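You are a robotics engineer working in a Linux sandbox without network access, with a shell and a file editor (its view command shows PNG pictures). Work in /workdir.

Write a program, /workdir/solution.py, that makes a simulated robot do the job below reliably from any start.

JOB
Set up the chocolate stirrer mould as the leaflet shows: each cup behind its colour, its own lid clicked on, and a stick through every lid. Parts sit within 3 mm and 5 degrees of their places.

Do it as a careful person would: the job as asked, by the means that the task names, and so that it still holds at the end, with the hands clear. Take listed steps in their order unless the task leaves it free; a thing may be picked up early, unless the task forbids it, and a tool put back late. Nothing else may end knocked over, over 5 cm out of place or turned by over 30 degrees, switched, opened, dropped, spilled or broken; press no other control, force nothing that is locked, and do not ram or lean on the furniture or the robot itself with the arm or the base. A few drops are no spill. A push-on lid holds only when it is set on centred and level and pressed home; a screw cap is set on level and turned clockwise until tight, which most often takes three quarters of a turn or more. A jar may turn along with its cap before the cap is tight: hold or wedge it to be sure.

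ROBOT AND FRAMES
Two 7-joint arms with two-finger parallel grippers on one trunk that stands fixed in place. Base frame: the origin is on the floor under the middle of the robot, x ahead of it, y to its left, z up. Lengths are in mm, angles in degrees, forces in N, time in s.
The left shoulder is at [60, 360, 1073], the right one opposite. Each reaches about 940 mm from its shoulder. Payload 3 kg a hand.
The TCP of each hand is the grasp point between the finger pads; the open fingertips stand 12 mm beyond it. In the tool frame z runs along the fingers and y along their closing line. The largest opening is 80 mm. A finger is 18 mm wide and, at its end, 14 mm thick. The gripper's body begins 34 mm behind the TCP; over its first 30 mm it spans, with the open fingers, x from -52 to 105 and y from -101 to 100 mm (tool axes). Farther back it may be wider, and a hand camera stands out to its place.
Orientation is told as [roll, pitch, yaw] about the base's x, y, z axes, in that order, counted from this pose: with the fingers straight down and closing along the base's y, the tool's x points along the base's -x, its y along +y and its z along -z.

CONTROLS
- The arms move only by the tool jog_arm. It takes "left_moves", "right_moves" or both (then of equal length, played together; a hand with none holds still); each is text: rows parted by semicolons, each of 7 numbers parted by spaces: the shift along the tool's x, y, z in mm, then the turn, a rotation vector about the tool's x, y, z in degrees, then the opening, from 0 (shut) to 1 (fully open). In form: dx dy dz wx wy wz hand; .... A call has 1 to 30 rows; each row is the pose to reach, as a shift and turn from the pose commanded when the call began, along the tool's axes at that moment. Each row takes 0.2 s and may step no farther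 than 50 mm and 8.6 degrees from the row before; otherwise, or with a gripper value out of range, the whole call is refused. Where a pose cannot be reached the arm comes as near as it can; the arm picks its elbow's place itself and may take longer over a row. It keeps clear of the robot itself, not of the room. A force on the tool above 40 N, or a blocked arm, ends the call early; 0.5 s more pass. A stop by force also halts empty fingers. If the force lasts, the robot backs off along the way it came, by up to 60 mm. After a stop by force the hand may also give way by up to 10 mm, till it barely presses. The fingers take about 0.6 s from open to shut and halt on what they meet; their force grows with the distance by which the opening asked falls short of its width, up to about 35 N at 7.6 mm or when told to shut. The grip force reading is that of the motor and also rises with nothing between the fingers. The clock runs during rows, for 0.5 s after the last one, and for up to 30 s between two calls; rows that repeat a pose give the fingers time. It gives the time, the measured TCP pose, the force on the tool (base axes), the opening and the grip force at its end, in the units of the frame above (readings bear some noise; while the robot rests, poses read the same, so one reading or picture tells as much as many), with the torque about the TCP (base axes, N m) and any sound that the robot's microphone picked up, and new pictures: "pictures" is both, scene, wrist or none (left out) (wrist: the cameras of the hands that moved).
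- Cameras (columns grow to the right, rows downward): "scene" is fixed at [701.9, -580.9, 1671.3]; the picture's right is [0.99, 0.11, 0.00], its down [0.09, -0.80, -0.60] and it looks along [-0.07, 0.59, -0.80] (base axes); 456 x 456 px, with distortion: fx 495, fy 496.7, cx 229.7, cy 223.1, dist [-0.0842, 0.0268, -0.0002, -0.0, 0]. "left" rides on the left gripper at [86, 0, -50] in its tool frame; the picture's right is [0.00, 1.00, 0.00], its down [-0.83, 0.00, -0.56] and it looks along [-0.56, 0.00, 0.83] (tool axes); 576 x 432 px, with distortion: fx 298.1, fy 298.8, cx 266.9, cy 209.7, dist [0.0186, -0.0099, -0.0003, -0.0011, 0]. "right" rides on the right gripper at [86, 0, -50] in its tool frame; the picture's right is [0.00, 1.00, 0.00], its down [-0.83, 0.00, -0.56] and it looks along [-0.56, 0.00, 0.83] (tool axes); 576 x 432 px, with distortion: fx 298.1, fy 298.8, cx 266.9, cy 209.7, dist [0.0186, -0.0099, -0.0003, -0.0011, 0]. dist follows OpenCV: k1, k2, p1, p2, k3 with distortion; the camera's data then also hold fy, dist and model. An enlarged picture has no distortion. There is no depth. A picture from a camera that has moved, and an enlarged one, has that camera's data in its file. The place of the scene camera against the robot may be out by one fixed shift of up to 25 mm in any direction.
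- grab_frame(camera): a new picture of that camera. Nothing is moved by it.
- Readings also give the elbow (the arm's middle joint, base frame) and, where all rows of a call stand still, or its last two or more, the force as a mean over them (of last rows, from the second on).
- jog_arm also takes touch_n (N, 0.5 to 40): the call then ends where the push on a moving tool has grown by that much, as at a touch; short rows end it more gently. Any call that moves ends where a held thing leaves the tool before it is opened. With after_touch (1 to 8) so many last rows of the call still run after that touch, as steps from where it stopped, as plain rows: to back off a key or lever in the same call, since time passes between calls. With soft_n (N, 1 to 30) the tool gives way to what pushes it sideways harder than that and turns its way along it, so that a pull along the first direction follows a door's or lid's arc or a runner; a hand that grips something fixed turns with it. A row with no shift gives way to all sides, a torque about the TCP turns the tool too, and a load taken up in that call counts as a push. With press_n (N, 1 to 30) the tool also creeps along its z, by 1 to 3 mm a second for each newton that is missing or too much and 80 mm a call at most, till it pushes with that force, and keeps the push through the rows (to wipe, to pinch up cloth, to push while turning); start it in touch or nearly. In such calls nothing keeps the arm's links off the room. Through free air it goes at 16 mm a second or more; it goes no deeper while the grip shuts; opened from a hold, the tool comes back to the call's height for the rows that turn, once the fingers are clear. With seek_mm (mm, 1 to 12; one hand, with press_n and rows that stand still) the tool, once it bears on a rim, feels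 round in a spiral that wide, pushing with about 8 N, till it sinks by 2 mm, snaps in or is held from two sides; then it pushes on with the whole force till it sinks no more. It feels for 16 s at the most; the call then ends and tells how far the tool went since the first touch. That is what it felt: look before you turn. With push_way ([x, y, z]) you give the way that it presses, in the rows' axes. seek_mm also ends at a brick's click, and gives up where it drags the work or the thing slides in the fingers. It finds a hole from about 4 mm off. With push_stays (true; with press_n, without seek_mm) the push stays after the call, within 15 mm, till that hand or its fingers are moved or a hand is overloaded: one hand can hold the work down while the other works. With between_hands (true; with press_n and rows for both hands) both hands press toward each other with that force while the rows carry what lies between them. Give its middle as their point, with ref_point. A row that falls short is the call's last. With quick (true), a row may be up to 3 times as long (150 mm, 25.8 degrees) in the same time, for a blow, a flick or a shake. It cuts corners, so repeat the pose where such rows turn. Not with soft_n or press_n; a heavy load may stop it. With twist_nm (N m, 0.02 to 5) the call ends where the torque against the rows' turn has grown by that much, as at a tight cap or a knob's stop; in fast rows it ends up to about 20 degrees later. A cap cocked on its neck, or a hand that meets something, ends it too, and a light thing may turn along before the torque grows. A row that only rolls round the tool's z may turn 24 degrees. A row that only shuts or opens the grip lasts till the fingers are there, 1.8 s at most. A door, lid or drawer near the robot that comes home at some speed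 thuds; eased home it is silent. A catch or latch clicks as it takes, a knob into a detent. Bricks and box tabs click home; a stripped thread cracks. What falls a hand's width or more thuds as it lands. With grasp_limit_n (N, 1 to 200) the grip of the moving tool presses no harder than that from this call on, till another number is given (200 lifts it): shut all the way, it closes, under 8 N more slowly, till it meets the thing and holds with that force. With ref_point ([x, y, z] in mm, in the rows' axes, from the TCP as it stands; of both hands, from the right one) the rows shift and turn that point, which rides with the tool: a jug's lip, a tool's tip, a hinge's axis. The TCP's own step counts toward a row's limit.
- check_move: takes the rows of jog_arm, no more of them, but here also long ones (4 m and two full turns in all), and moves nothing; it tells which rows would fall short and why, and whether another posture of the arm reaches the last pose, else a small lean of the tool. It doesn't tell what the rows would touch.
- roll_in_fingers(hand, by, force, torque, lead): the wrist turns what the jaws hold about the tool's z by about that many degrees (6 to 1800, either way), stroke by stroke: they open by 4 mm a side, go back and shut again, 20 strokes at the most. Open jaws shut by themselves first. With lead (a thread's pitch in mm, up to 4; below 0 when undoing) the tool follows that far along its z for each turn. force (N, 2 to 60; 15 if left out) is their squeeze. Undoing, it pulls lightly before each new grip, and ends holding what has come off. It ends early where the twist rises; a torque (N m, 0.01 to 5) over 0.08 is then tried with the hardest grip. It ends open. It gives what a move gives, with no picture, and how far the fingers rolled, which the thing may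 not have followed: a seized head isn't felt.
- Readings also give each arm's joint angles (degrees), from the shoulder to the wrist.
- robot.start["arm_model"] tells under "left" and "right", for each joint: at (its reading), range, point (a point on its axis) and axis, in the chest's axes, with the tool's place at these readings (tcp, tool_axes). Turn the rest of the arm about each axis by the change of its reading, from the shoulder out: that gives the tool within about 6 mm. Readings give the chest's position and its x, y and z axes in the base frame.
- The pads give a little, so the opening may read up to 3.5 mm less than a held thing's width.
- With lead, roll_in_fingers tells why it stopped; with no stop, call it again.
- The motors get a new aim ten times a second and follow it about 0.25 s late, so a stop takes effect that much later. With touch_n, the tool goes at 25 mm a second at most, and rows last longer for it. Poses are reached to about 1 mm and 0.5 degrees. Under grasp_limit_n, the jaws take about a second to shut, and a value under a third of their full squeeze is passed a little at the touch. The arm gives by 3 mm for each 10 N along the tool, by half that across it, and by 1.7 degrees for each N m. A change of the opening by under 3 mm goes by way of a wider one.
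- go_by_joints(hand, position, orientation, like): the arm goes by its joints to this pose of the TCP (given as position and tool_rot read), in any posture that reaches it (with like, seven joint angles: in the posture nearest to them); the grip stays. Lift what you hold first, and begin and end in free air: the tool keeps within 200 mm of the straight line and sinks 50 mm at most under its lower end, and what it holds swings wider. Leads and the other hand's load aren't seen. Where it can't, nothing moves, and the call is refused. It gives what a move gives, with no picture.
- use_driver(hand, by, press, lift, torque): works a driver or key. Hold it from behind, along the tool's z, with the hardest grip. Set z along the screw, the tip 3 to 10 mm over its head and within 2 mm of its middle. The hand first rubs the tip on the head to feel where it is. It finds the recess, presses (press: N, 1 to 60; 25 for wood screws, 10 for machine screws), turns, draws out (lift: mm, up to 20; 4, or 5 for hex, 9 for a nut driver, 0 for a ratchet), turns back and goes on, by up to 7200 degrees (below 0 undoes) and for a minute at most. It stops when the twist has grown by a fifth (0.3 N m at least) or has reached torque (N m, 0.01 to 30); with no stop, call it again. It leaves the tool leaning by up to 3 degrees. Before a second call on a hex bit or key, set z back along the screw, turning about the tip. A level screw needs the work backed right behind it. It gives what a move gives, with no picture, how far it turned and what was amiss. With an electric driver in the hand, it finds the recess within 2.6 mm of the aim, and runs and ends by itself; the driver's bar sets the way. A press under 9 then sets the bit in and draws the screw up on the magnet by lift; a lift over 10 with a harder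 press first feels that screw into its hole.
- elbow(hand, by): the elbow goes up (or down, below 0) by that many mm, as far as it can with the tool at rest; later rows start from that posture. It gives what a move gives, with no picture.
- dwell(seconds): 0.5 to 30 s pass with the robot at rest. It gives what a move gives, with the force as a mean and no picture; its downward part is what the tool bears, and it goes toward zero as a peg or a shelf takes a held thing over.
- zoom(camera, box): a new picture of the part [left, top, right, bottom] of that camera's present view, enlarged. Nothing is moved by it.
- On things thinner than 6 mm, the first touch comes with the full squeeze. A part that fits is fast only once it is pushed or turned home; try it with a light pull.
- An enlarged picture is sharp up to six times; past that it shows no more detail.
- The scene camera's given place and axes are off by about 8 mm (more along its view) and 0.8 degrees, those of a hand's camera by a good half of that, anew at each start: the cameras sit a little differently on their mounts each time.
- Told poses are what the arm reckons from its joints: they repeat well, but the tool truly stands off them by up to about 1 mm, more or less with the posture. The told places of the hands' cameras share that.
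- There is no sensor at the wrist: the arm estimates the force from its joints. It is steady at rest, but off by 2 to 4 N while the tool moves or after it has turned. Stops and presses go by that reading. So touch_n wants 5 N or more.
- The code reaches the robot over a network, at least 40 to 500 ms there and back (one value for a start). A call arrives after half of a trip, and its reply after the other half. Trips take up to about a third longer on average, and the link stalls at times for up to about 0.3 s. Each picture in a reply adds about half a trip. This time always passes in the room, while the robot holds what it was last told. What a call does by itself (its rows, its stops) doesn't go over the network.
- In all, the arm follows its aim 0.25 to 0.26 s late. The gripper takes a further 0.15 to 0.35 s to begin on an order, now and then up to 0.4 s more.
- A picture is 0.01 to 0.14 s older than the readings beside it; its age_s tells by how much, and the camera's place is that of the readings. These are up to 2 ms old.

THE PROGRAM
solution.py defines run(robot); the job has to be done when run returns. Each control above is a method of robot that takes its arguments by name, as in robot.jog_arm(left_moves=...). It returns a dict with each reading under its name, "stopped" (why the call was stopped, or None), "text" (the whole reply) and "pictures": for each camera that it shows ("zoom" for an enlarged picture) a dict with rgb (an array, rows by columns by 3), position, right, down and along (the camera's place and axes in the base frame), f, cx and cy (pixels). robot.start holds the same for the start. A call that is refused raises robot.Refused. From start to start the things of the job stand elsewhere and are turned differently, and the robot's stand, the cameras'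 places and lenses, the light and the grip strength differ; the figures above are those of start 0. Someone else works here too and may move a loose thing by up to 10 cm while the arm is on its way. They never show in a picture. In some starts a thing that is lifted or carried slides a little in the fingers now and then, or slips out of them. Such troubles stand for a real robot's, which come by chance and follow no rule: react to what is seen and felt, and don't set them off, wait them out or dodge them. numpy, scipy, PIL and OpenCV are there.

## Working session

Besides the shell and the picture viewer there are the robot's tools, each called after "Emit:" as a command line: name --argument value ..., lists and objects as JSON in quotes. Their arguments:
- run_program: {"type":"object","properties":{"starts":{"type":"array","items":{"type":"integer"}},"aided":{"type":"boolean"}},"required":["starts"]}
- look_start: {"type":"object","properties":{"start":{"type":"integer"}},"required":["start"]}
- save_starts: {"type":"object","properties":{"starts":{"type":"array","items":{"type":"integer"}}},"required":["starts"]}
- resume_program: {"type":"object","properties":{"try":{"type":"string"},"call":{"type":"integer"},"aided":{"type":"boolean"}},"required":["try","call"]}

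Start 0 reads:
time_s: 0.0
left_position: [537.3, 162.7, 1191.6]
left_tool_rot: [0.0, 0.0, 0.0]
left_ft_force: [0.0, 0.0, 0.0]
left_moment: [0.0, 0.0, 0.0]
left_opening: 80.0
left_gripper_force: 0.1
left_joint angles: [17.0, -8.4, 5.1, 110.3, 0.8, 78.0, 21.9]
left_elbow: [92.0, 342.9, 1398.0]
right_position: [509.2, -310.2, 1196.5]
right_tool_rot: [0.0, 0.0, 0.0]
right_ft_force: [0.0, 0.0, 0.0]
right_moment: [0.0, 0.0, 0.0]
right_opening: 80.0
right_gripper_force: 0.0
right_joint angles: [1.2, -19.8, 4.4, 121.1, 1.5, 78.6, 5.0]
right_elbow: [30.1, -354.1, 1398.0]
chest position: [0.0, 0.0, 1073.0]
chest axes: [[1.0, 0.0, 0.0], [0.0, 1.0, 0.0], [0.0, 0.0, 1.0]]
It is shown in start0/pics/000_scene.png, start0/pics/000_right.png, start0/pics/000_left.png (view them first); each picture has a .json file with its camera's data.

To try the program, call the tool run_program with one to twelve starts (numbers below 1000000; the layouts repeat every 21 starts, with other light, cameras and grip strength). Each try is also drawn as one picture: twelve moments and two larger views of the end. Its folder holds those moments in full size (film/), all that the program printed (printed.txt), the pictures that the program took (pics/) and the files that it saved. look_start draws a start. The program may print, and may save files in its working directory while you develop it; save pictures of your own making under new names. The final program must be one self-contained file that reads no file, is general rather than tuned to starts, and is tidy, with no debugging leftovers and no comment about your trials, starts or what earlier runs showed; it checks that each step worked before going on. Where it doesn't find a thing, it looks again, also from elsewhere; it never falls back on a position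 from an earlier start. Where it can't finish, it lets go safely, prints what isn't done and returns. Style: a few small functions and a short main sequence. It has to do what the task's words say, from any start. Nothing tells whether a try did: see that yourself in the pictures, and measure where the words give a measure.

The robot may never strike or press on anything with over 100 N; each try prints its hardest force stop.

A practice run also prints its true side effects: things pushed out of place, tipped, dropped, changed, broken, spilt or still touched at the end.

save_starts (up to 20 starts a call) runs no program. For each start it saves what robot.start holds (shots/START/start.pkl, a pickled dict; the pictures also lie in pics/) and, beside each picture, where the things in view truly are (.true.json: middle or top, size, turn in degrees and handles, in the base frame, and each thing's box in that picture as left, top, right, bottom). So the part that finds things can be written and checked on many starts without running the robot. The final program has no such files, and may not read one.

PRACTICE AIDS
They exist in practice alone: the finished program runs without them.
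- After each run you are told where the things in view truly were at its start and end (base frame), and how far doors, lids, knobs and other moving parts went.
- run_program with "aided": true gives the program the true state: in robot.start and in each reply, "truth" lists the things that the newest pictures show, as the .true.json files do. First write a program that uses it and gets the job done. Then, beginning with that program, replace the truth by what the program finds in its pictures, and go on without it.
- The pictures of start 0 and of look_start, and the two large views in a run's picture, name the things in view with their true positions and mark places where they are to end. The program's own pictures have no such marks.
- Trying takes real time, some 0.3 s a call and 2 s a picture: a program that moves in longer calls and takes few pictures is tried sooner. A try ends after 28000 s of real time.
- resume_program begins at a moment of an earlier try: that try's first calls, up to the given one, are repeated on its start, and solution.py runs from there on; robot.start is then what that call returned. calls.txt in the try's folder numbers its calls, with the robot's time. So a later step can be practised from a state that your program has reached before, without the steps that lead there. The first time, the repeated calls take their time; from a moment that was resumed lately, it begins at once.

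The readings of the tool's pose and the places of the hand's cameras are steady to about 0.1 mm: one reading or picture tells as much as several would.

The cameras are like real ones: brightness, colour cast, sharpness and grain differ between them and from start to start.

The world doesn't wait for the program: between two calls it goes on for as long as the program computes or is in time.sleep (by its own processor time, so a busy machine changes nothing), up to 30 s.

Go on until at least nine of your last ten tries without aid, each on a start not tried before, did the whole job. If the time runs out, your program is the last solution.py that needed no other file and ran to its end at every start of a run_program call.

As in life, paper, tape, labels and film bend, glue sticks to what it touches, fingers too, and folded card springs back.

```bash
cd /workdir; ls -laR . | head -50; cat start0/pics/*.json
```

```text
.:
total 16
drwxr-xr-x  4 agent agent 4096 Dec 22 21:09 .
drwxr-xr-x 22 root  root  4096 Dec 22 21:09 ..
drwxr-xr-x  2 agent agent 4096 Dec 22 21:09 pics
drwxr-xr-x  3 agent agent 4096 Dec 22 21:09 start0

./pics:
total 8
drwxr-xr-x 2 agent agent 4096 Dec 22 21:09 .
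drwxr-xr-x 4 agent agent 4096 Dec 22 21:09 ..

./start0:
total 12
drwxr-xr-x 3 agent agent 4096 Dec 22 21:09 .
drwxr-xr-x 4 agent agent 4096 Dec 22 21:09 ..
drwxr-xr-x 2 agent agent 4096 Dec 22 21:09 pics

./start0/pics:
total 992
drwxr-xr-x 2 agent agent   4096 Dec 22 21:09 .
drwxr-xr-x 3 agent agent   4096 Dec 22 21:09 ..
-rw-r--r-- 1 agent agent    275 Jan  1  1970 000_left.json
-rw-r--r-- 1 agent agent 317949 Jan  1  1970 000_left.png
-rw-r--r-- 1 agent agent    269 Jan  1  1970 000_right.json
-rw-r--r-- 1 agent agent 353429 Jan  1  1970 000_right.png
-rw-r--r-- 1 agent agent    273 Jan  1  1970 000_scene.json
-rw-r--r-- 1 agent agent 315831 Jan  1  1970 000_scene.png
{"position": [451.8, 162.4, 1242.8], "right": [-0.0002, 1.0, -0.0003], "down": [0.8274, 0.0003, 0.5615], "along": [0.5615, -0.0001, -0.8274], "f": 298.1, "cx": 266.9, "cy": 209.7, "fy": 298.8, "dist": [0.0186, -0.0099, -0.0003, -0.0011, 0], "model": "radial", "age_s": 0.107}{"position": [421.6, -310.5, 1246.8], "right": [-0.0002, 1.0, 0.0002], "down": [0.8272, 0.0, 0.562], "along": [0.562, 0.0002, -0.8272], "f": 298.1, "cx": 266.9, "cy": 209.7, "fy": 298.8, "dist": [0.0186, -0.0099, -0.0003, -0.0011, 0], "model": "radial", "age_s": 0.132}{"position": [701.9, -580.9, 1671.3], "right": [0.9936, 0.1132, 0.0], "down": [0.0907, -0.7964, -0.5979], "along": [-0.0677, 0.5941, -0.8016], "f": 495.0, "cx": 229.7, "cy": 223.1, "fy": 496.7, "dist": [-0.0842, 0.0268, -0.0002, -0.0, 0], "model": "radial", "age_s": 0.112}
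```

View /workdir/start0/pics/000_scene.png

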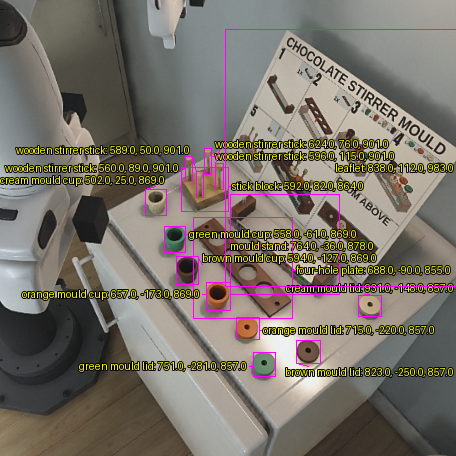

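View /workdir/start0/pics/000_right.png

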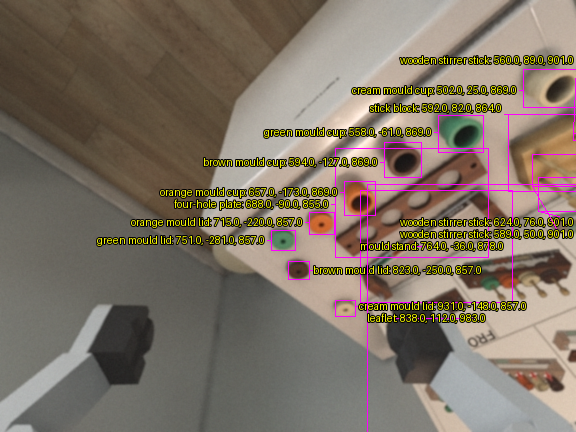

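View /workdir/start0/pics/000_left.png

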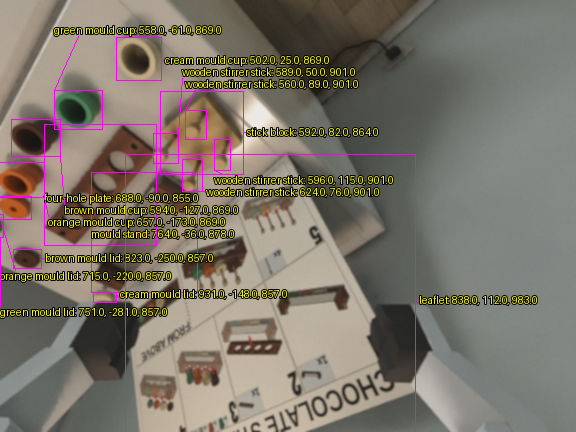

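Emit:
save_starts --starts '[0,1,2,3,4,5,6,7,8,9,10,11,12,13,14,15,16,17,18,19]'

```text
shots/0: start.pkl, pics/000_scene.true.json, pics/000_right.true.json, pics/000_left.true.json
shots/1: start.pkl, pics/000_scene.true.json, pics/000_right.true.json, pics/000_left.true.json
shots/2: start.pkl, pics/000_scene.true.json, pics/000_right.true.json, pics/000_left.true.json
shots/3: start.pkl, pics/000_scene.true.json, pics/000_right.true.json, pics/000_left.true.json
shots/4: start.pkl, pics/000_scene.true.json, pics/000_right.true.json, pics/000_left.true.json
shots/5: start.pkl, pics/000_scene.true.json, pics/000_right.true.json, pics/000_left.true.json
shots/6: start.pkl, pics/000_scene.true.json, pics/000_right.true.json, pics/000_left.true.json
shots/7: start.pkl, pics/000_scene.true.json, pics/000_right.true.json, pics/000_left.true.json
shots/8: start.pkl, pics/000_scene.true.json, pics/000_right.true.json, pics/000_left.true.json
shots/9: start.pkl, pics/000_scene.true.json, pics/000_right.true.json, pics/000_left.true.json
shots/10: start.pkl, pics/000_scene.true.json, pics/000_right.true.json, pics/000_left.true.json
shots/11: start.pkl, pics/000_scene.true.json, pics/000_right.true.json, pics/000_left.true.json
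shots/12: start.pkl, pics/000_scene.true.json, pics/000_right.true.json, pics/000_left.true.json
shots/13: start.pkl, pics/000_scene.true.json, pics/000_right.true.json, pics/000_left.true.json
shots/14: start.pkl, pics/000_scene.true.json, pics/000_right.true.json, pics/000_left.true.json
shots/15: start.pkl, pics/000_scene.true.json, pics/000_right.true.json, pics/000_left.true.json
shots/16: start.pkl, pics/000_scene.true.json, pics/000_right.true.json, pics/000_left.true.json
shots/17: start.pkl, pics/000_scene.true.json, pics/000_right.true.json, pics/000_left.true.json
shots/18: start.pkl, pics/000_scene.true.json, pics/000_right.true.json, pics/000_left.true.json
shots/19: start.pkl, pics/000_scene.true.json, pics/000_right.true.json, pics/000_left.true.json
```

```bash
cd /workdir; nproc; free -g; python3 -c "import cv2, scipy, numpy, sys; print(cv2.__version__, scipy.__version__, numpy.__version__, sys.version)"; pip list 2>/dev/null | head -50
```

```text
2
               total        used        free      shared  buff/cache   available
Mem:               3           0           3           0           0           3
Swap:              0           0           0
4.12.0 1.16.1 2.3.5 3.13.15 (main, Aug  5 2026, 12:25:43) [GCC 15.3.0]
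```

```bash
cd /workdir; ls shots/0/pics; python3 -c "
import json,pickle
d=json.load(open('shots/0/pics/000_scene.true.json'))
print(type(d))
for t in (d if isinstance(d,list) else d.items()): print(t)
s=pickle.load(open('shots/0/start.pkl','rb'))
for k,v in s.items():
    if k=='pictures':
        for c,p in v.items(): print(c,{a:(b if a!='rgb' else b.shape) for a,b in p.items()})
    else: print(k,v)
"
python3 -c "
from PIL import Image
im=Image.new('RGB',(456*4,456*3))
for i in range(12):
    im.paste(Image.open(f'/workdir/shots/{i}/pics/000_scene.png'),((i%4)*456,(i//4)*456))
im.save('/workdir/pics/m1.png')
im=Image.new('RGB',(456*4,456*2))
for i in range(8):
    im.paste(Image.open(f'/workdir/shots/{i+12}/pics/000_scene.png'),((i%4)*456,(i//4)*456))
im.save('/workdir/pics/m2.png')
"
```

```text
000_left.json
000_left.png
000_left.true.json
000_right.json
000_right.png
000_right.true.json
000_scene.json
000_scene.png
000_scene.true.json
<class 'dict'>
('time_s', 0.0)
('things', [{'name': 'mould stand', 'centre': [764.0, -36.0, 878.0], 'size': [236.0, 60.0, 57.0], 'yaw': -39.0, 'tilt': 0, 'foot_top_z': [850.0, 907.0], 'box': [230, 194, 339, 294]}, {'name': 'four-hole plate', 'centre': [688.0, -90.0, 855.0], 'size': [236.0, 52.0, 10.0], 'yaw': -45.0, 'tilt': 0, 'foot_top_z': [850.0, 860.0], 'box': [193, 217, 292, 318]}, {'name': 'brown mould cup', 'centre': [594.0, -127.0, 869.0], 'size': [41.0, 41.0, 39.0], 'yaw': -37.0, 'tilt': 0, 'foot_top_z': [850.0, 889.0], 'box': [176, 256, 198, 284]}, {'name': 'wooden stirrer stick', 'centre': [596.0, 115.0, 901.0], 'size': [14.0, 14.0, 90.0], 'yaw': -54.0, 'tilt': 0, 'foot_top_z': [856.0, 946.0], 'box': [204, 148, 211, 174]}, {'name': 'cream mould cup', 'centre': [502.0, 25.0, 869.0], 'size': [41.0, 41.0, 39.0], 'yaw': -70.0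, 'tilt': 0, 'foot_top_z': [850.0, 889.0], 'box': [145, 189, 166, 215]}, {'name': 'wooden stirrer stick', 'centre': [624.0, 76.0, 901.0], 'size': [14.0, 14.0, 90.0], 'yaw': -54.0, 'tilt': 0, 'foot_top_z': [856.0, 946.0], 'box': [215, 163, 223, 189]}, {'name': 'orange mould cup', 'centre': [657.0, -173.0, 869.0], 'size': [41.0, 41.0, 39.0], 'yaw': -32.0, 'tilt': 0, 'foot_top_z': [850.0, 889.0], 'box': [206, 282, 230, 310]}, {'name': 'wooden stirrer stick', 'centre': [560.0, 89.0, 901.0], 'size': [14.0, 14.0, 90.0], 'yaw': -54.0, 'tilt': 0, 'foot_top_z': [856.0, 946.0], 'box': [185, 156, 192, 181]}, {'name': 'green mould cup', 'centre': [558.0, -61.0, 869.0], 'size': [41.0, 41.0, 39.0], 'yaw': -38.0, 'tilt': 0, 'foot_top_z': [850.0, 889.0], 'box': [164, 226, 185, 252]}, {'name': 'wooden stirrer stick', 'centre': [589.0, 50.0, 901.0], 'size': [14.0, 14.0, 90.0], 'yaw': -54.0, 'tilt': 0, 'foot_top_z': [856.0, 946.0], 'box': [196, 171, 203, 197]}, {'name': 'brown mould lid', 'centre': [823.0, -250.0, 857.0], 'size': [39.0, 39.0, 14.0], 'yaw': -61.0, 'tilt': 0, 'foot_top_z': [850.0, 864.0], 'box': [296, 340, 320, 363]}, {'name': 'cream mould lid', 'centre': [931.0, -148.0, 857.0], 'size': [39.0, 39.0, 14.0], 'yaw': -54.0, 'tilt': 0, 'foot_top_z': [850.0, 864.0], 'box': [358, 295, 381, 316]}, {'name': 'orange mould lid', 'centre': [715.0, -220.0, 857.0], 'size': [39.0, 39.0, 14.0], 'yaw': -61.0, 'tilt': 0, 'foot_top_z': [850.0, 864.0], 'box': [236, 317, 259, 339]}, {'name': 'green mould lid', 'centre': [751.0, -281.0, 857.0], 'size': [39.0, 39.0, 14.0], 'yaw': -6.0, 'tilt': 0, 'foot_top_z': [850.0, 864.0], 'box': [253, 352, 275, 376]}, {'name': 'stick block', 'centre': [592.0, 82.0, 864.0], 'size': [76.0, 72.0, 28.0], 'yaw': -54.0, 'tilt': 0, 'foot_top_z': [850.0, 878.0], 'box':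 [181, 167, 228, 211]}, {'name': 'leaflet', 'centre': [838.0, 112.0, 983.0], 'size': [420.0, 193.0, 265.0], 'yaw': -45.0, 'tilt': 0, 'foot_top_z': [850.0, 1115.0], 'box': [225, 29, 462, 286]}])
stopped None
text time_s: 0.0
left_position: [537.3, 162.7, 1191.6]
left_tool_rot: [0.0, 0.0, 0.0]
left_ft_force: [0.0, 0.0, 0.0]
left_moment: [0.0, 0.0, 0.0]
left_opening: 80.0
left_gripper_force: 0.1
left_joint angles: [17.0, -8.4, 5.1, 110.3, 0.8, 78.0, 21.9]
left_elbow: [92.0, 342.9, 1398.0]
right_position: [509.2, -310.2, 1196.5]
right_tool_rot: [0.0, 0.0, 0.0]
right_ft_force: [0.0, 0.0, 0.0]
right_moment: [0.0, 0.0, 0.0]
right_opening: 80.0
right_gripper_force: 0.0
right_joint angles: [1.2, -19.8, 4.4, 121.1, 1.5, 78.6, 5.0]
right_elbow: [30.1, -354.1, 1398.0]
chest position: [0.0, 0.0, 1073.0]
chest axes: [[1.0, 0.0, 0.0], [0.0, 1.0, 0.0], [0.0, 0.0, 1.0]]
time_s 0.0
left_position [537.3, 162.7, 1191.6]
left_tool_rot [0.0, 0.0, 0.0]
left_ft_force [0.0, 0.0, 0.0]
left_moment [0.0, 0.0, 0.0]
left_opening 80.0
left_gripper_force 0.1
left_joint angles [17.0, -8.4, 5.1, 110.3, 0.8, 78.0, 21.9]
left_elbow [92.0, 342.9, 1398.0]
right_position [509.2, -310.2, 1196.5]
right_tool_rot [0.0, 0.0, 0.0]
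right_ft_force [0.0, 0.0, 0.0]
right_moment [0.0, 0.0, 0.0]
right_opening 80.0
right_gripper_force 0.0
right_joint angles [1.2, -19.8, 4.4, 121.1, 1.5, 78.6, 5.0]
right_elbow [30.1, -354.1, 1398.0]
chest position [0.0, 0.0, 1073.0]
chest axes [[1.0, 0.0, 0.0], [0.0, 1.0, 0.0], [0.0, 0.0, 1.0]]
scene {'position': array([ 701.9, -580.9, 1671.3]), 'right': array([0.9936, 0.1132, 0.    ]), 'down': array([ 0.0907, -0.7964, -0.5979]), 'along': array([-0.0677,  0.5941, -0.8016]), 'f': 495.0, 'cx': 229.7, 'cy': 223.1, 'fy': 496.7, 'dist': array([-0.0842,  0.0268, -0.0002, -0.    ,  0.    ]), 'model': 'radial', 'age_s': 0.112, 'rgb': (456, 456, 3)}
right {'position': array([ 421.6, -310.5, 1246.8]), 'right': array([-2.e-04,  1.e+00,  2.e-04]), 'down': array([0.8272, 0.    , 0.562 ]), 'along': array([ 5.620e-01,  2.000e-04, -8.272e-01]), 'f': 298.1, 'cx': 266.9, 'cy': 209.7, 'fy': 298.8, 'dist': array([ 0.0186, -0.0099, -0.0003, -0.0011,  0.    ]), 'model': 'radial', 'age_s': 0.132, 'rgb': (432, 576, 3)}
left {'position': array([ 451.8,  162.4, 1242.8]), 'right': array([-2.e-04,  1.e+00, -3.e-04]), 'down': array([8.274e-01, 3.000e-04, 5.615e-01]), 'along': array([ 5.615e-01, -1.000e-04, -8.274e-01]), 'f': 298.1, 'cx': 266.9, 'cy': 209.7, 'fy': 298.8, 'dist': array([ 0.0186, -0.0099, -0.0003, -0.0011,  0.    ]), 'model': 'radial', 'age_s': 0.107, 'rgb': (432, 576, 3)}
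arm_model {'left': {'at': [16.96, -8.37, 5.14, 110.3, 0.77, 78.03, 21.89], 'range': [[-164.0, 164.0], [-99.0, 99.0], [-164.0, 164.0], [6.0, 174.0], [-164.0, 164.0], [-33.0, 179.0], [-209.0, 119.0]], 'point': [[60.0, 360.0, 0.0], [60.0, 360.0, 0.0], [16.0, 373.4, 312.6], [91.6, 342.6, 324.6], [455.6, 195.2, 325.7], [455.6, 195.2, 325.7], [537.3, 162.4, 218.7]], 'axis': [[0.0, 0.0, -1.0], [0.2916, 0.9565, 0.0], [0.1393, -0.0425, -0.9893], [0.3753, 0.9268, 0.0131], [-0.9078, 0.3646, 0.2072], [0.3727, 0.928, -0.0001], [-0.0001, 0.0002, 1.0]], 'slides': [False, False, False, False, False, False, False], 'tcp': [537.3, 162.4, 118.7], 'tool_axes': [[-1.0, -0.0001, -0.0001], [-0.0001, 1.0, -0.0002], [0.0001, -0.0002, -1.0]]}, 'right': {'at': [1.21, -19.78, 4.35, 121.07, 1.5, 78.62, 5.01], 'range': [[-164.0, 164.0], [-99.0, 99.0], [-164.0, 164.0], [6.0, 174.0], [-164.0, 164.0], [-33.0, 179.0], [-209.0, 119.0]], 'point': [[60.0, -360.0, 0.0], [60.0, -360.0, 0.0], [-46.9, -362.3, 297.3], [30.3, -354.4, 325.2], [421.4, -317.9, 330.6], [421.4, -317.9, 330.6], [509.1, -310.2, 223.6]], 'axis': [[0.0, 0.0, 1.0], [-0.0211, 0.9998, 0.0], [-0.3384, -0.0071, 0.941], [-0.0925, 0.9954, -0.0257], [0.9767, 0.0857, -0.1966], [-0.0874, 0.9962, -0.0001], [0.0008, 0.0, -1.0]], 'slides': [False, False, False, False, False, False, False], 'tcp': [509.2, -310.2, 123.6], 'tool_axes': [[-1.0, -0.0001, -0.0008], [-0.0001, 1.0, 0.0], [0.0008, 0.0, -1.0]]}}
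```

View /workdir/pics/m1.png

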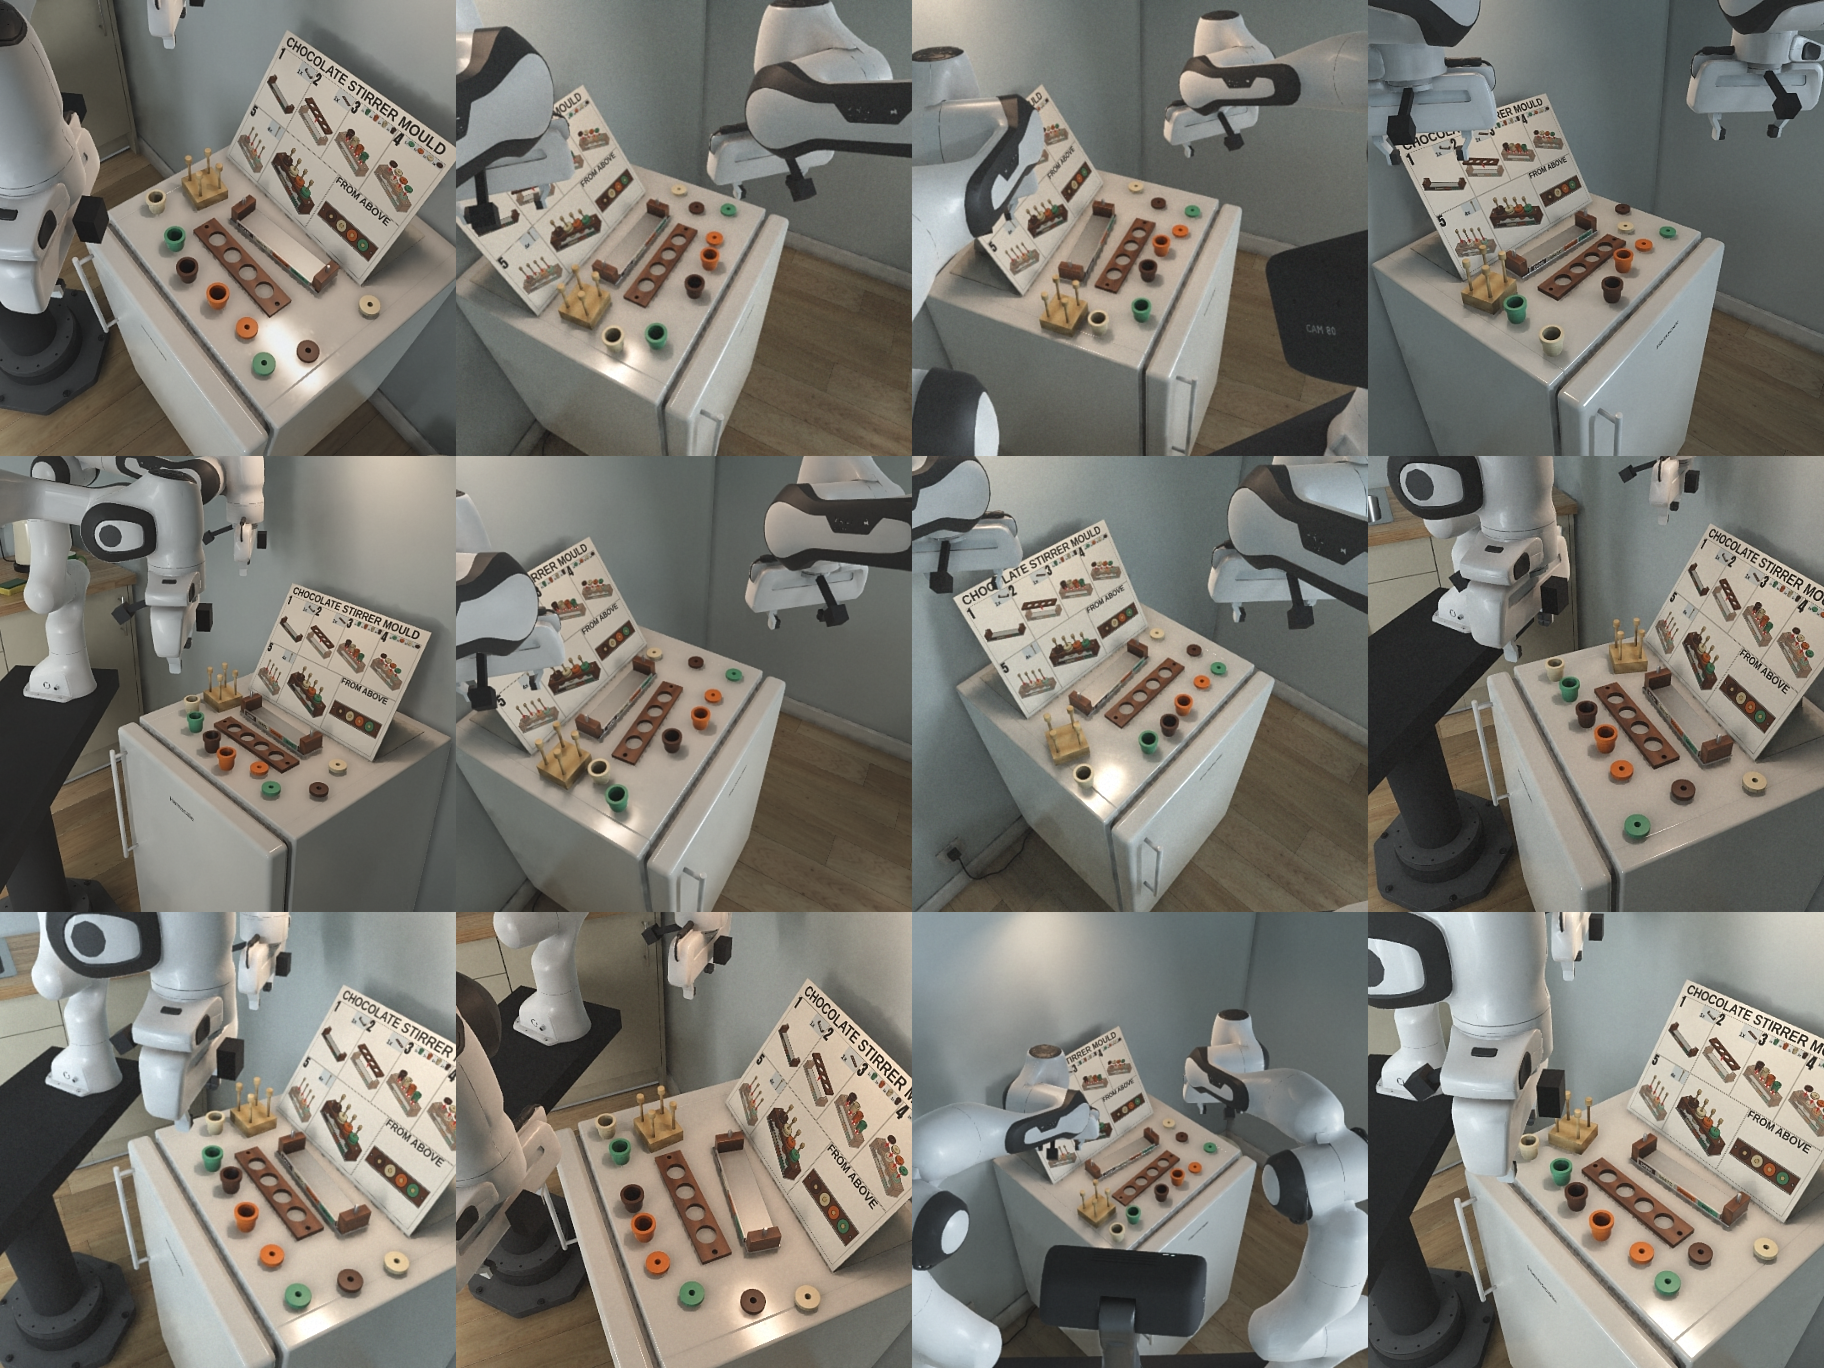

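View /workdir/pics/m2.png

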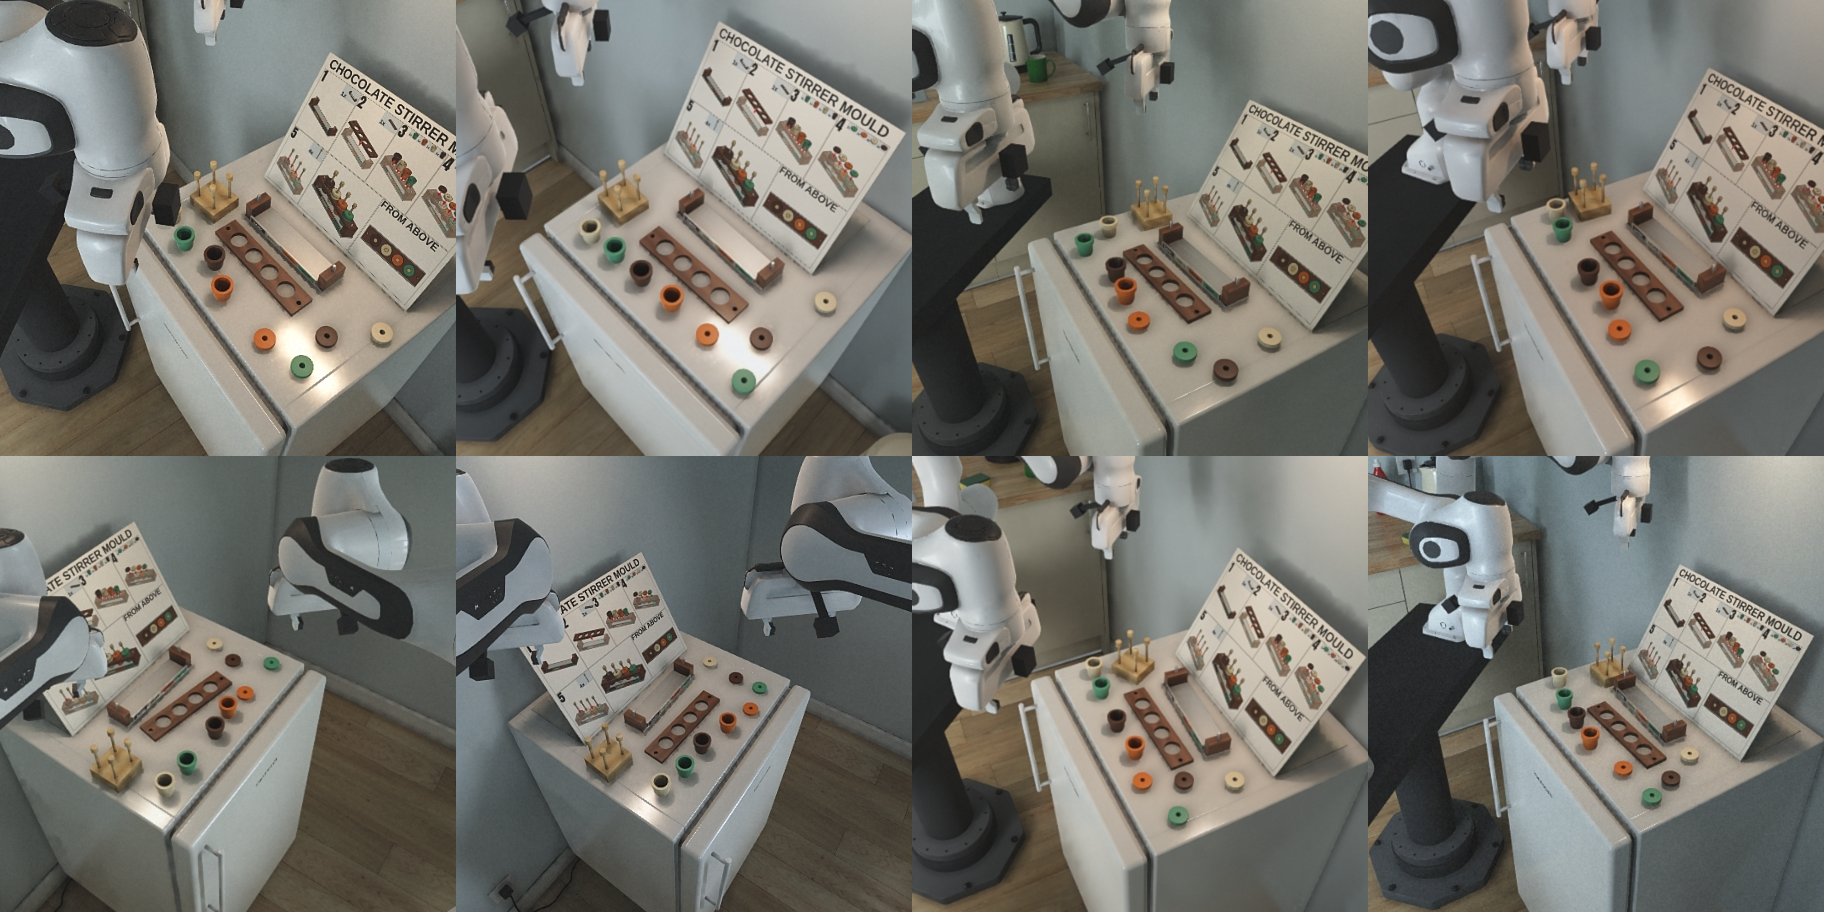

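```bash
cd /workdir; cat > tab.py <<'E'
import json,pickle,numpy as np
for i in range(20):
    T={}
    for c in ['scene','left','right']:
        for t in json.load(open(f'shots/{i}/pics/000_{c}.true.json'))['things']:
            T[t['name']]=t
    s=pickle.load(open(f'shots/{i}/start.pkl','rb'))
    def f(n,y=False):
        if n not in T: return '--'
        t=T[n]; return '%d,%d'%tuple(t['centre'][:2])+(('/%d'%t['yaw']) if y else '')
    print(i,'z',T['mould stand']['foot_top_z'][0],'chest',s['chest position'][2],'st',f('mould stand',1),'pl',f('four-hole plate',1),'blk',f('stick block',1),'lf',f('leaflet',1),'cups',*[f(c+' mould cup') for c in ['brown','cream','orange','green']],'lids',*[f(c+' mould lid') for c in ['brown','cream','orange','green']],[n for n in T if 'mould' not in n and n not in('leaflet','stick block','four-hole plate','wooden stirrer stick')])
    if i<6: print('    ',s['left_position'],s['right_position'],s['left_tool_rot'],[T[n]['size'] for n in ['mould stand','four-hole plate','brown mould cup','brown mould lid','wooden stirrer stick','stick block']], s['pictures']['left']['f'],s['pictures']['left']['rgb'].shape)
E
python3 tab.py
cat > solution.py <<'E'
def run(robot):
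    for b in [(225,25,456,290),(262,55,342,135),(290,75,370,155),(325,100,405,180),(370,135,450,215),(230,100,310,180),(260,140,340,220),(305,180,385,260),(225,190,345,310),(175,140,235,210),(195,275,265,345)]:
        robot.zoom(camera='scene',box=list(b))
E
```

```text
0 z 850.0 chest 1073.0 st 764,-36/-39 pl 688,-90/-45 blk 592,82/-54 lf 838,112/-45 cups 594,-127 502,25 657,-173 558,-61 lids 823,-250 931,-148 715,-220 751,-281 []
     [537.3, 162.7, 1191.6] [509.2, -310.2, 1196.5] [0.0, 0.0, 0.0] [[236.0, 60.0, 57.0], [236.0, 52.0, 10.0], [41.0, 41.0, 39.0], [39.0, 39.0, 14.0], [14.0, 14.0, 90.0], [76.0, 72.0, 28.0]] 298.1 (432, 576, 3)
1 z 850.0 chest 1073.0 st 725,-6/-45 pl 653,-54/-45 blk 585,124/-40 lf 812,140/-44 cups 557,-94 488,84 616,-148 471,8 lids 790,-178 867,-156 681,-184 760,-250 []
     [532.6, 184.8, 1190.3] [540.7, -207.1, 1123.5] [0.0, 0.0, 0.0] [[236.0, 60.0, 57.0], [236.0, 52.0, 10.0], [41.0, 41.0, 39.0], [39.0, 39.0, 14.0], [14.0, 14.0, 90.0], [76.0, 72.0, 28.0]] 298.1 (432, 576, 3)
2 z 850.0 chest 1073.0 st 680,-19/-39 pl 617,-90/-45 blk 495,97/-44 lf 805,85/-44 cups 533,-106 441,41 593,-165 437,-50 lids 747,-227 830,-200 632,-233 685,-292 []
     [469.0, 212.8, 1185.9] [615.9, -283.0, 1100.5] [0.0, 0.0, 0.0] [[236.0, 60.0, 57.0], [236.0, 52.0, 10.0], [41.0, 41.0, 39.0], [39.0, 39.0, 14.0], [14.0, 14.0, 90.0], [76.0, 72.0, 28.0]] 298.1 (432, 576, 3)
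3 z 850.0 chest 1073.2 st 757,43/-49 pl 688,-19/-45 blk 616,173/-34 lf 882,145/-46 cups 579,-57 467,63 665,-96 550,122 lids 899,-142 812,-131 733,-156 777,-225 []
     [548.3, 216.1, 1174.2] [567.5, -263.3, 1178.5] [0.0, 0.0, 0.0] [[236.0, 60.0, 57.0], [236.0, 52.0, 10.0], [41.0, 41.0, 39.0], [39.0, 39.0, 14.0], [14.0, 14.0, 90.0], [76.0, 72.0, 28.0]] 298.1 (432, 576, 3)
4 z 850.0 chest 1073.0 st 707,12/-48 pl 653,-54/-45 blk 559,127/-51 lf 833,115/-46 cups 560,-83 490,71 599,-143 511,-6 lids 793,-214 835,-131 670,-155 698,-219 []
     [604.5, 243.5, 1178.6] [542.8, -282.7, 1183.9] [0.0, 0.0, 0.0] [[236.0, 60.0, 57.0], [236.0, 52.0, 10.0], [41.0, 41.0, 39.0], [39.0, 39.0, 14.0], [14.0, 14.0, 90.0], [76.0, 72.0, 28.0]] 298.1 (432, 576, 3)
5 z 850.0 chest 1073.1 st 766,-21/-43 pl 689,-78/141 blk 609,108/-44 lf 871,93/-45 cups 606,-107 567,43 650,-180 502,20 lids 842,-225 901,-132 719,-230 775,-301 []
     [581.8, 156.5, 1109.4] [611.5, -337.7, 1128.7] [0.0, 0.0, 0.0] [[236.0, 60.0, 57.0], [236.0, 52.0, 10.0], [41.0, 41.0, 39.0], [39.0, 39.0, 14.0], [14.0, 14.0, 90.0], [76.0, 72.0, 28.0]] 298.1 (432, 576, 3)
6 z 850.0 chest 1073.1 st 681,-16/-40 pl 639,-99/-44 blk 499,80/-70 lf 792,94/-45 cups 523,-139 412,41 576,-177 482,-91 lids 763,-232 832,-142 653,-234 695,-282 []
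7 z 850.0 chest 1073.2 st 753,-5/-47 pl 666,-46/-43 blk 593,139/-61 lf 816,148/-46 cups 583,-77 467,34 640,-126 523,-18 lids 793,-180 899,-123 686,-174 745,-272 []
8 z 850.0 chest 1072.8 st 763,17/-48 pl 688,-19/-45 blk 589,163/-42 lf 841,158/-43 cups 609,-41 521,112 662,-117 556,4 lids 847,-178 912,-121 722,-169 777,-228 []
9 z 850.0 chest 1073.0 st 733,-68/-55 pl 653,-125/-45 blk 528,4/-37 lf 836,58/-45 cups 562,-169 435,-36 607,-215 492,-83 lids 814,-258 890,-220 652,-257 723,-284 []
10 z 850.0 chest 1072.9 st 724,11/-53 pl 641,-58/-44 blk 517,82/-43 lf 836,128/-45 cups 566,-95 436,26 622,-143 491,-17 lids 797,-170 859,-133 670,-199 750,-252 []
11 z 850.0 chest 1073.0 st 746,-76/-41 pl 653,-129/-43 blk 519,29/-21 lf 835,61/-46 cups 552,-152 440,-31 602,-212 515,-93 lids 765,-240 871,-220 671,-249 713,-301 []
12 z 850.0 chest 1073.0 st 740,-26/-43 pl 686,-86/-43 blk 565,52/-37 lf 878,74/-44 cups 596,-99 488,-4 623,-163 528,-64 lids 820,-219 917,-196 713,-242 782,-281 []
13 z 850.0 chest 1073.1 st 762,-33/-49 pl 692,-103/-45 blk 553,54/-49 lf 843,114/-47 cups 602,-120 499,-27 658,-170 550,-71 lids 810,-236 930,-166 719,-229 776,-309 []
14 z 850.0 chest 1073.0 st 743,42/-42 pl 683,-18/-41 blk 597,192/-48 lf 888,145/-46 cups 590,-35 523,102 629,-88 498,24 lids 833,-202 895,-114 671,-141 764,-185 []
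15 z 850.0 chest 1073.1 st 755,60/-41 pl 694,-17/-42 blk 555,150/-51 lf 871,164/-45 cups 619,-56 498,98 673,-98 533,42 lids 854,-170 886,-81 704,-156 765,-220 []
16 z 850.0 chest 1072.9 st 794,27/-45 pl 733,-48/-55 blk 583,118/-44 lf 906,128/-45 cups 642,-96 520,24 694,-133 563,-25 lids 849,-175 913,-140 740,-182 823,-264 []
17 z 850.0 chest 1073.1 st 773,48/-43 pl 675,4/-47 blk 600,189/-49 lf 871,164/-45 cups 600,-23 510,83 647,-95 546,26 lids 804,-160 878,-104 691,-167 758,-212 []
18 z 850.0 chest 1073.1 st 793,77/-50 pl 723,16/-45 blk 612,171/-17 lf 908,180/-45 cups 642,-13 530,128 705,-71 573,69 lids 821,-107 916,-74 744,-136 834,-189 []
19 z 850.0 chest 1072.9 st 736,-89/-48 pl 699,-182/-43 blk 615,35/-45 lf 872,1/-44 cups 586,-176 501,-29 633,-239 539,-114 lids 820,-306 849,-225 719,-300 790,-365 []
```

Emit:
run_program --starts '[0]' --aided true

```text
start 0: the program ran to its end; ended at 3 s after 11 calls; force stops 0; side effects: none; picture: runs/002_start0/film.png
truly, at the start (base frame, mm): mould stand middle [764.0, -36.0, 878.0], turned -39.0 degrees; four-hole plate middle [688.0, -90.0, 855.0], turned -45.0 degrees; brown mould cup middle [594.0, -127.0, 869.0], turned -37.0 degrees; wooden stirrer stick middle [596.0, 115.0, 901.0], turned -54.0 degrees; cream mould cup middle [502.0, 25.0, 869.0], turned -70.0 degrees; wooden stirrer stick middle [624.0, 76.0, 901.0], turned -54.0 degrees; orange mould cup middle [657.0, -173.0, 869.0], turned -32.0 degrees; wooden stirrer stick middle [560.0, 89.0, 901.0], turned -54.0 degrees; green mould cup middle [558.0, -61.0, 869.0], turned -38.0 degrees; wooden stirrer stick middle [589.0, 50.0, 901.0], turned -54.0 degrees; brown mould lid middle [823.0, -250.0, 857.0], turned -61.0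 degrees; cream mould lid middle [931.0, -148.0, 857.0], turned -54.0 degrees; orange mould lid middle [715.0, -220.0, 857.0], turned -61.0 degrees; green mould lid middle [751.0, -281.0, 857.0], turned -6.0 degrees; stick block middle [592.0, 82.0, 864.0], turned -54.0 degrees; leaflet middle [838.0, 112.0, 983.0], turned -45.0 degrees
truly, at the end (base frame, mm): mould stand middle [764.0, -36.0, 878.0], turned -39.0 degrees; four-hole plate middle [688.0, -90.0, 855.0], turned -45.0 degrees; brown mould cup middle [594.0, -127.0, 869.0], turned -37.0 degrees; wooden stirrer stick middle [596.0, 115.0, 901.0], turned -54.0 degrees; cream mould cup middle [502.0, 25.0, 869.0], turned -70.0 degrees; wooden stirrer stick middle [624.0, 76.0, 901.0], turned -54.0 degrees; orange mould cup middle [657.0, -173.0, 869.0], turned -32.0 degrees; wooden stirrer stick middle [560.0, 89.0, 901.0], turned -54.0 degrees; green mould cup middle [558.0, -61.0, 869.0], turned -38.0 degrees; wooden stirrer stick middle [589.0, 50.0, 901.0], turned -54.0 degrees; brown mould lid middle [823.0, -250.0, 857.0], turned -61.0 degrees; cream mould lid middle [931.0, -148.0, 857.0], turned -54.0 degrees; orange mould lid middle [715.0, -220.0, 857.0], turned -61.0 degrees; green mould lid middle [751.0, -281.0, 857.0], turned -6.0 degrees; stick block middle [592.0, 82.0, 864.0], turned -54.0 degrees; leaflet middle [838.0, 112.0, 983.0], turned -45.0 degrees
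```

```bash
cd /workdir; ls -R runs/002_start0 | head -60; cat runs/002_start0/pics/002*.json; cat > mont.py <<'E'
import sys
from PIL import Image
out=sys.argv[1]; n=int(sys.argv[2]); fs=sys.argv[3:]
sc=1
if fs[0].startswith('x'): sc=float(fs[0][1:]); fs=fs[1:]
ims=[Image.open(f).convert('RGB') for f in fs]
ims=[i.resize((int(i.width*sc),int(i.height*sc)),Image.LANCZOS) for i in ims]
w=max(i.width for i in ims);h=max(i.height for i in ims)
im=Image.new('RGB',(w*n,h*((len(ims)+n-1)//n)))
for k,i in enumerate(ims): im.paste(i,((k%n)*w,(k//n)*h))
im.save(out); print(im.size)
E
python3 mont.py pics/m1.png 4 runs/002_start0/pics/*zoom*.png
```

```text
runs/002_start0:
calls.txt
film
film.png
pics
printed.txt
solution.py

runs/002_start0/film:
00_0s.png
01_0s.png
02_0s.png
03_0s.png
04_0s.png
05_0s.png
06_3s.png
07_3s.png
08_3s.png
09_3s.png
10_3s.png
11_3s.png

runs/002_start0/pics:
000_left.json
000_left.png
000_right.json
000_right.png
000_scene.json
000_scene.png
001_zoom.json
001_zoom.png
002_zoom.json
002_zoom.png
003_zoom.json
003_zoom.png
004_zoom.json
004_zoom.png
005_zoom.json
005_zoom.png
006_zoom.json
006_zoom.png
007_zoom.json
007_zoom.png
008_zoom.json
008_zoom.png
009_zoom.json
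009_zoom.png
010_zoom.json
010_zoom.png
011_zoom.json
011_zoom.png
{"position": [701.9, -580.9, 1671.3], "right": [0.9936, 0.1132, 0.0], "down": [0.0907, -0.7964, -0.5979], "along": [-0.0677, 0.5941, -0.8016], "f": 2763.0, "cx": -180.4, "cy": 947.6, "age_s": 0.129}(1824, 1368)
```

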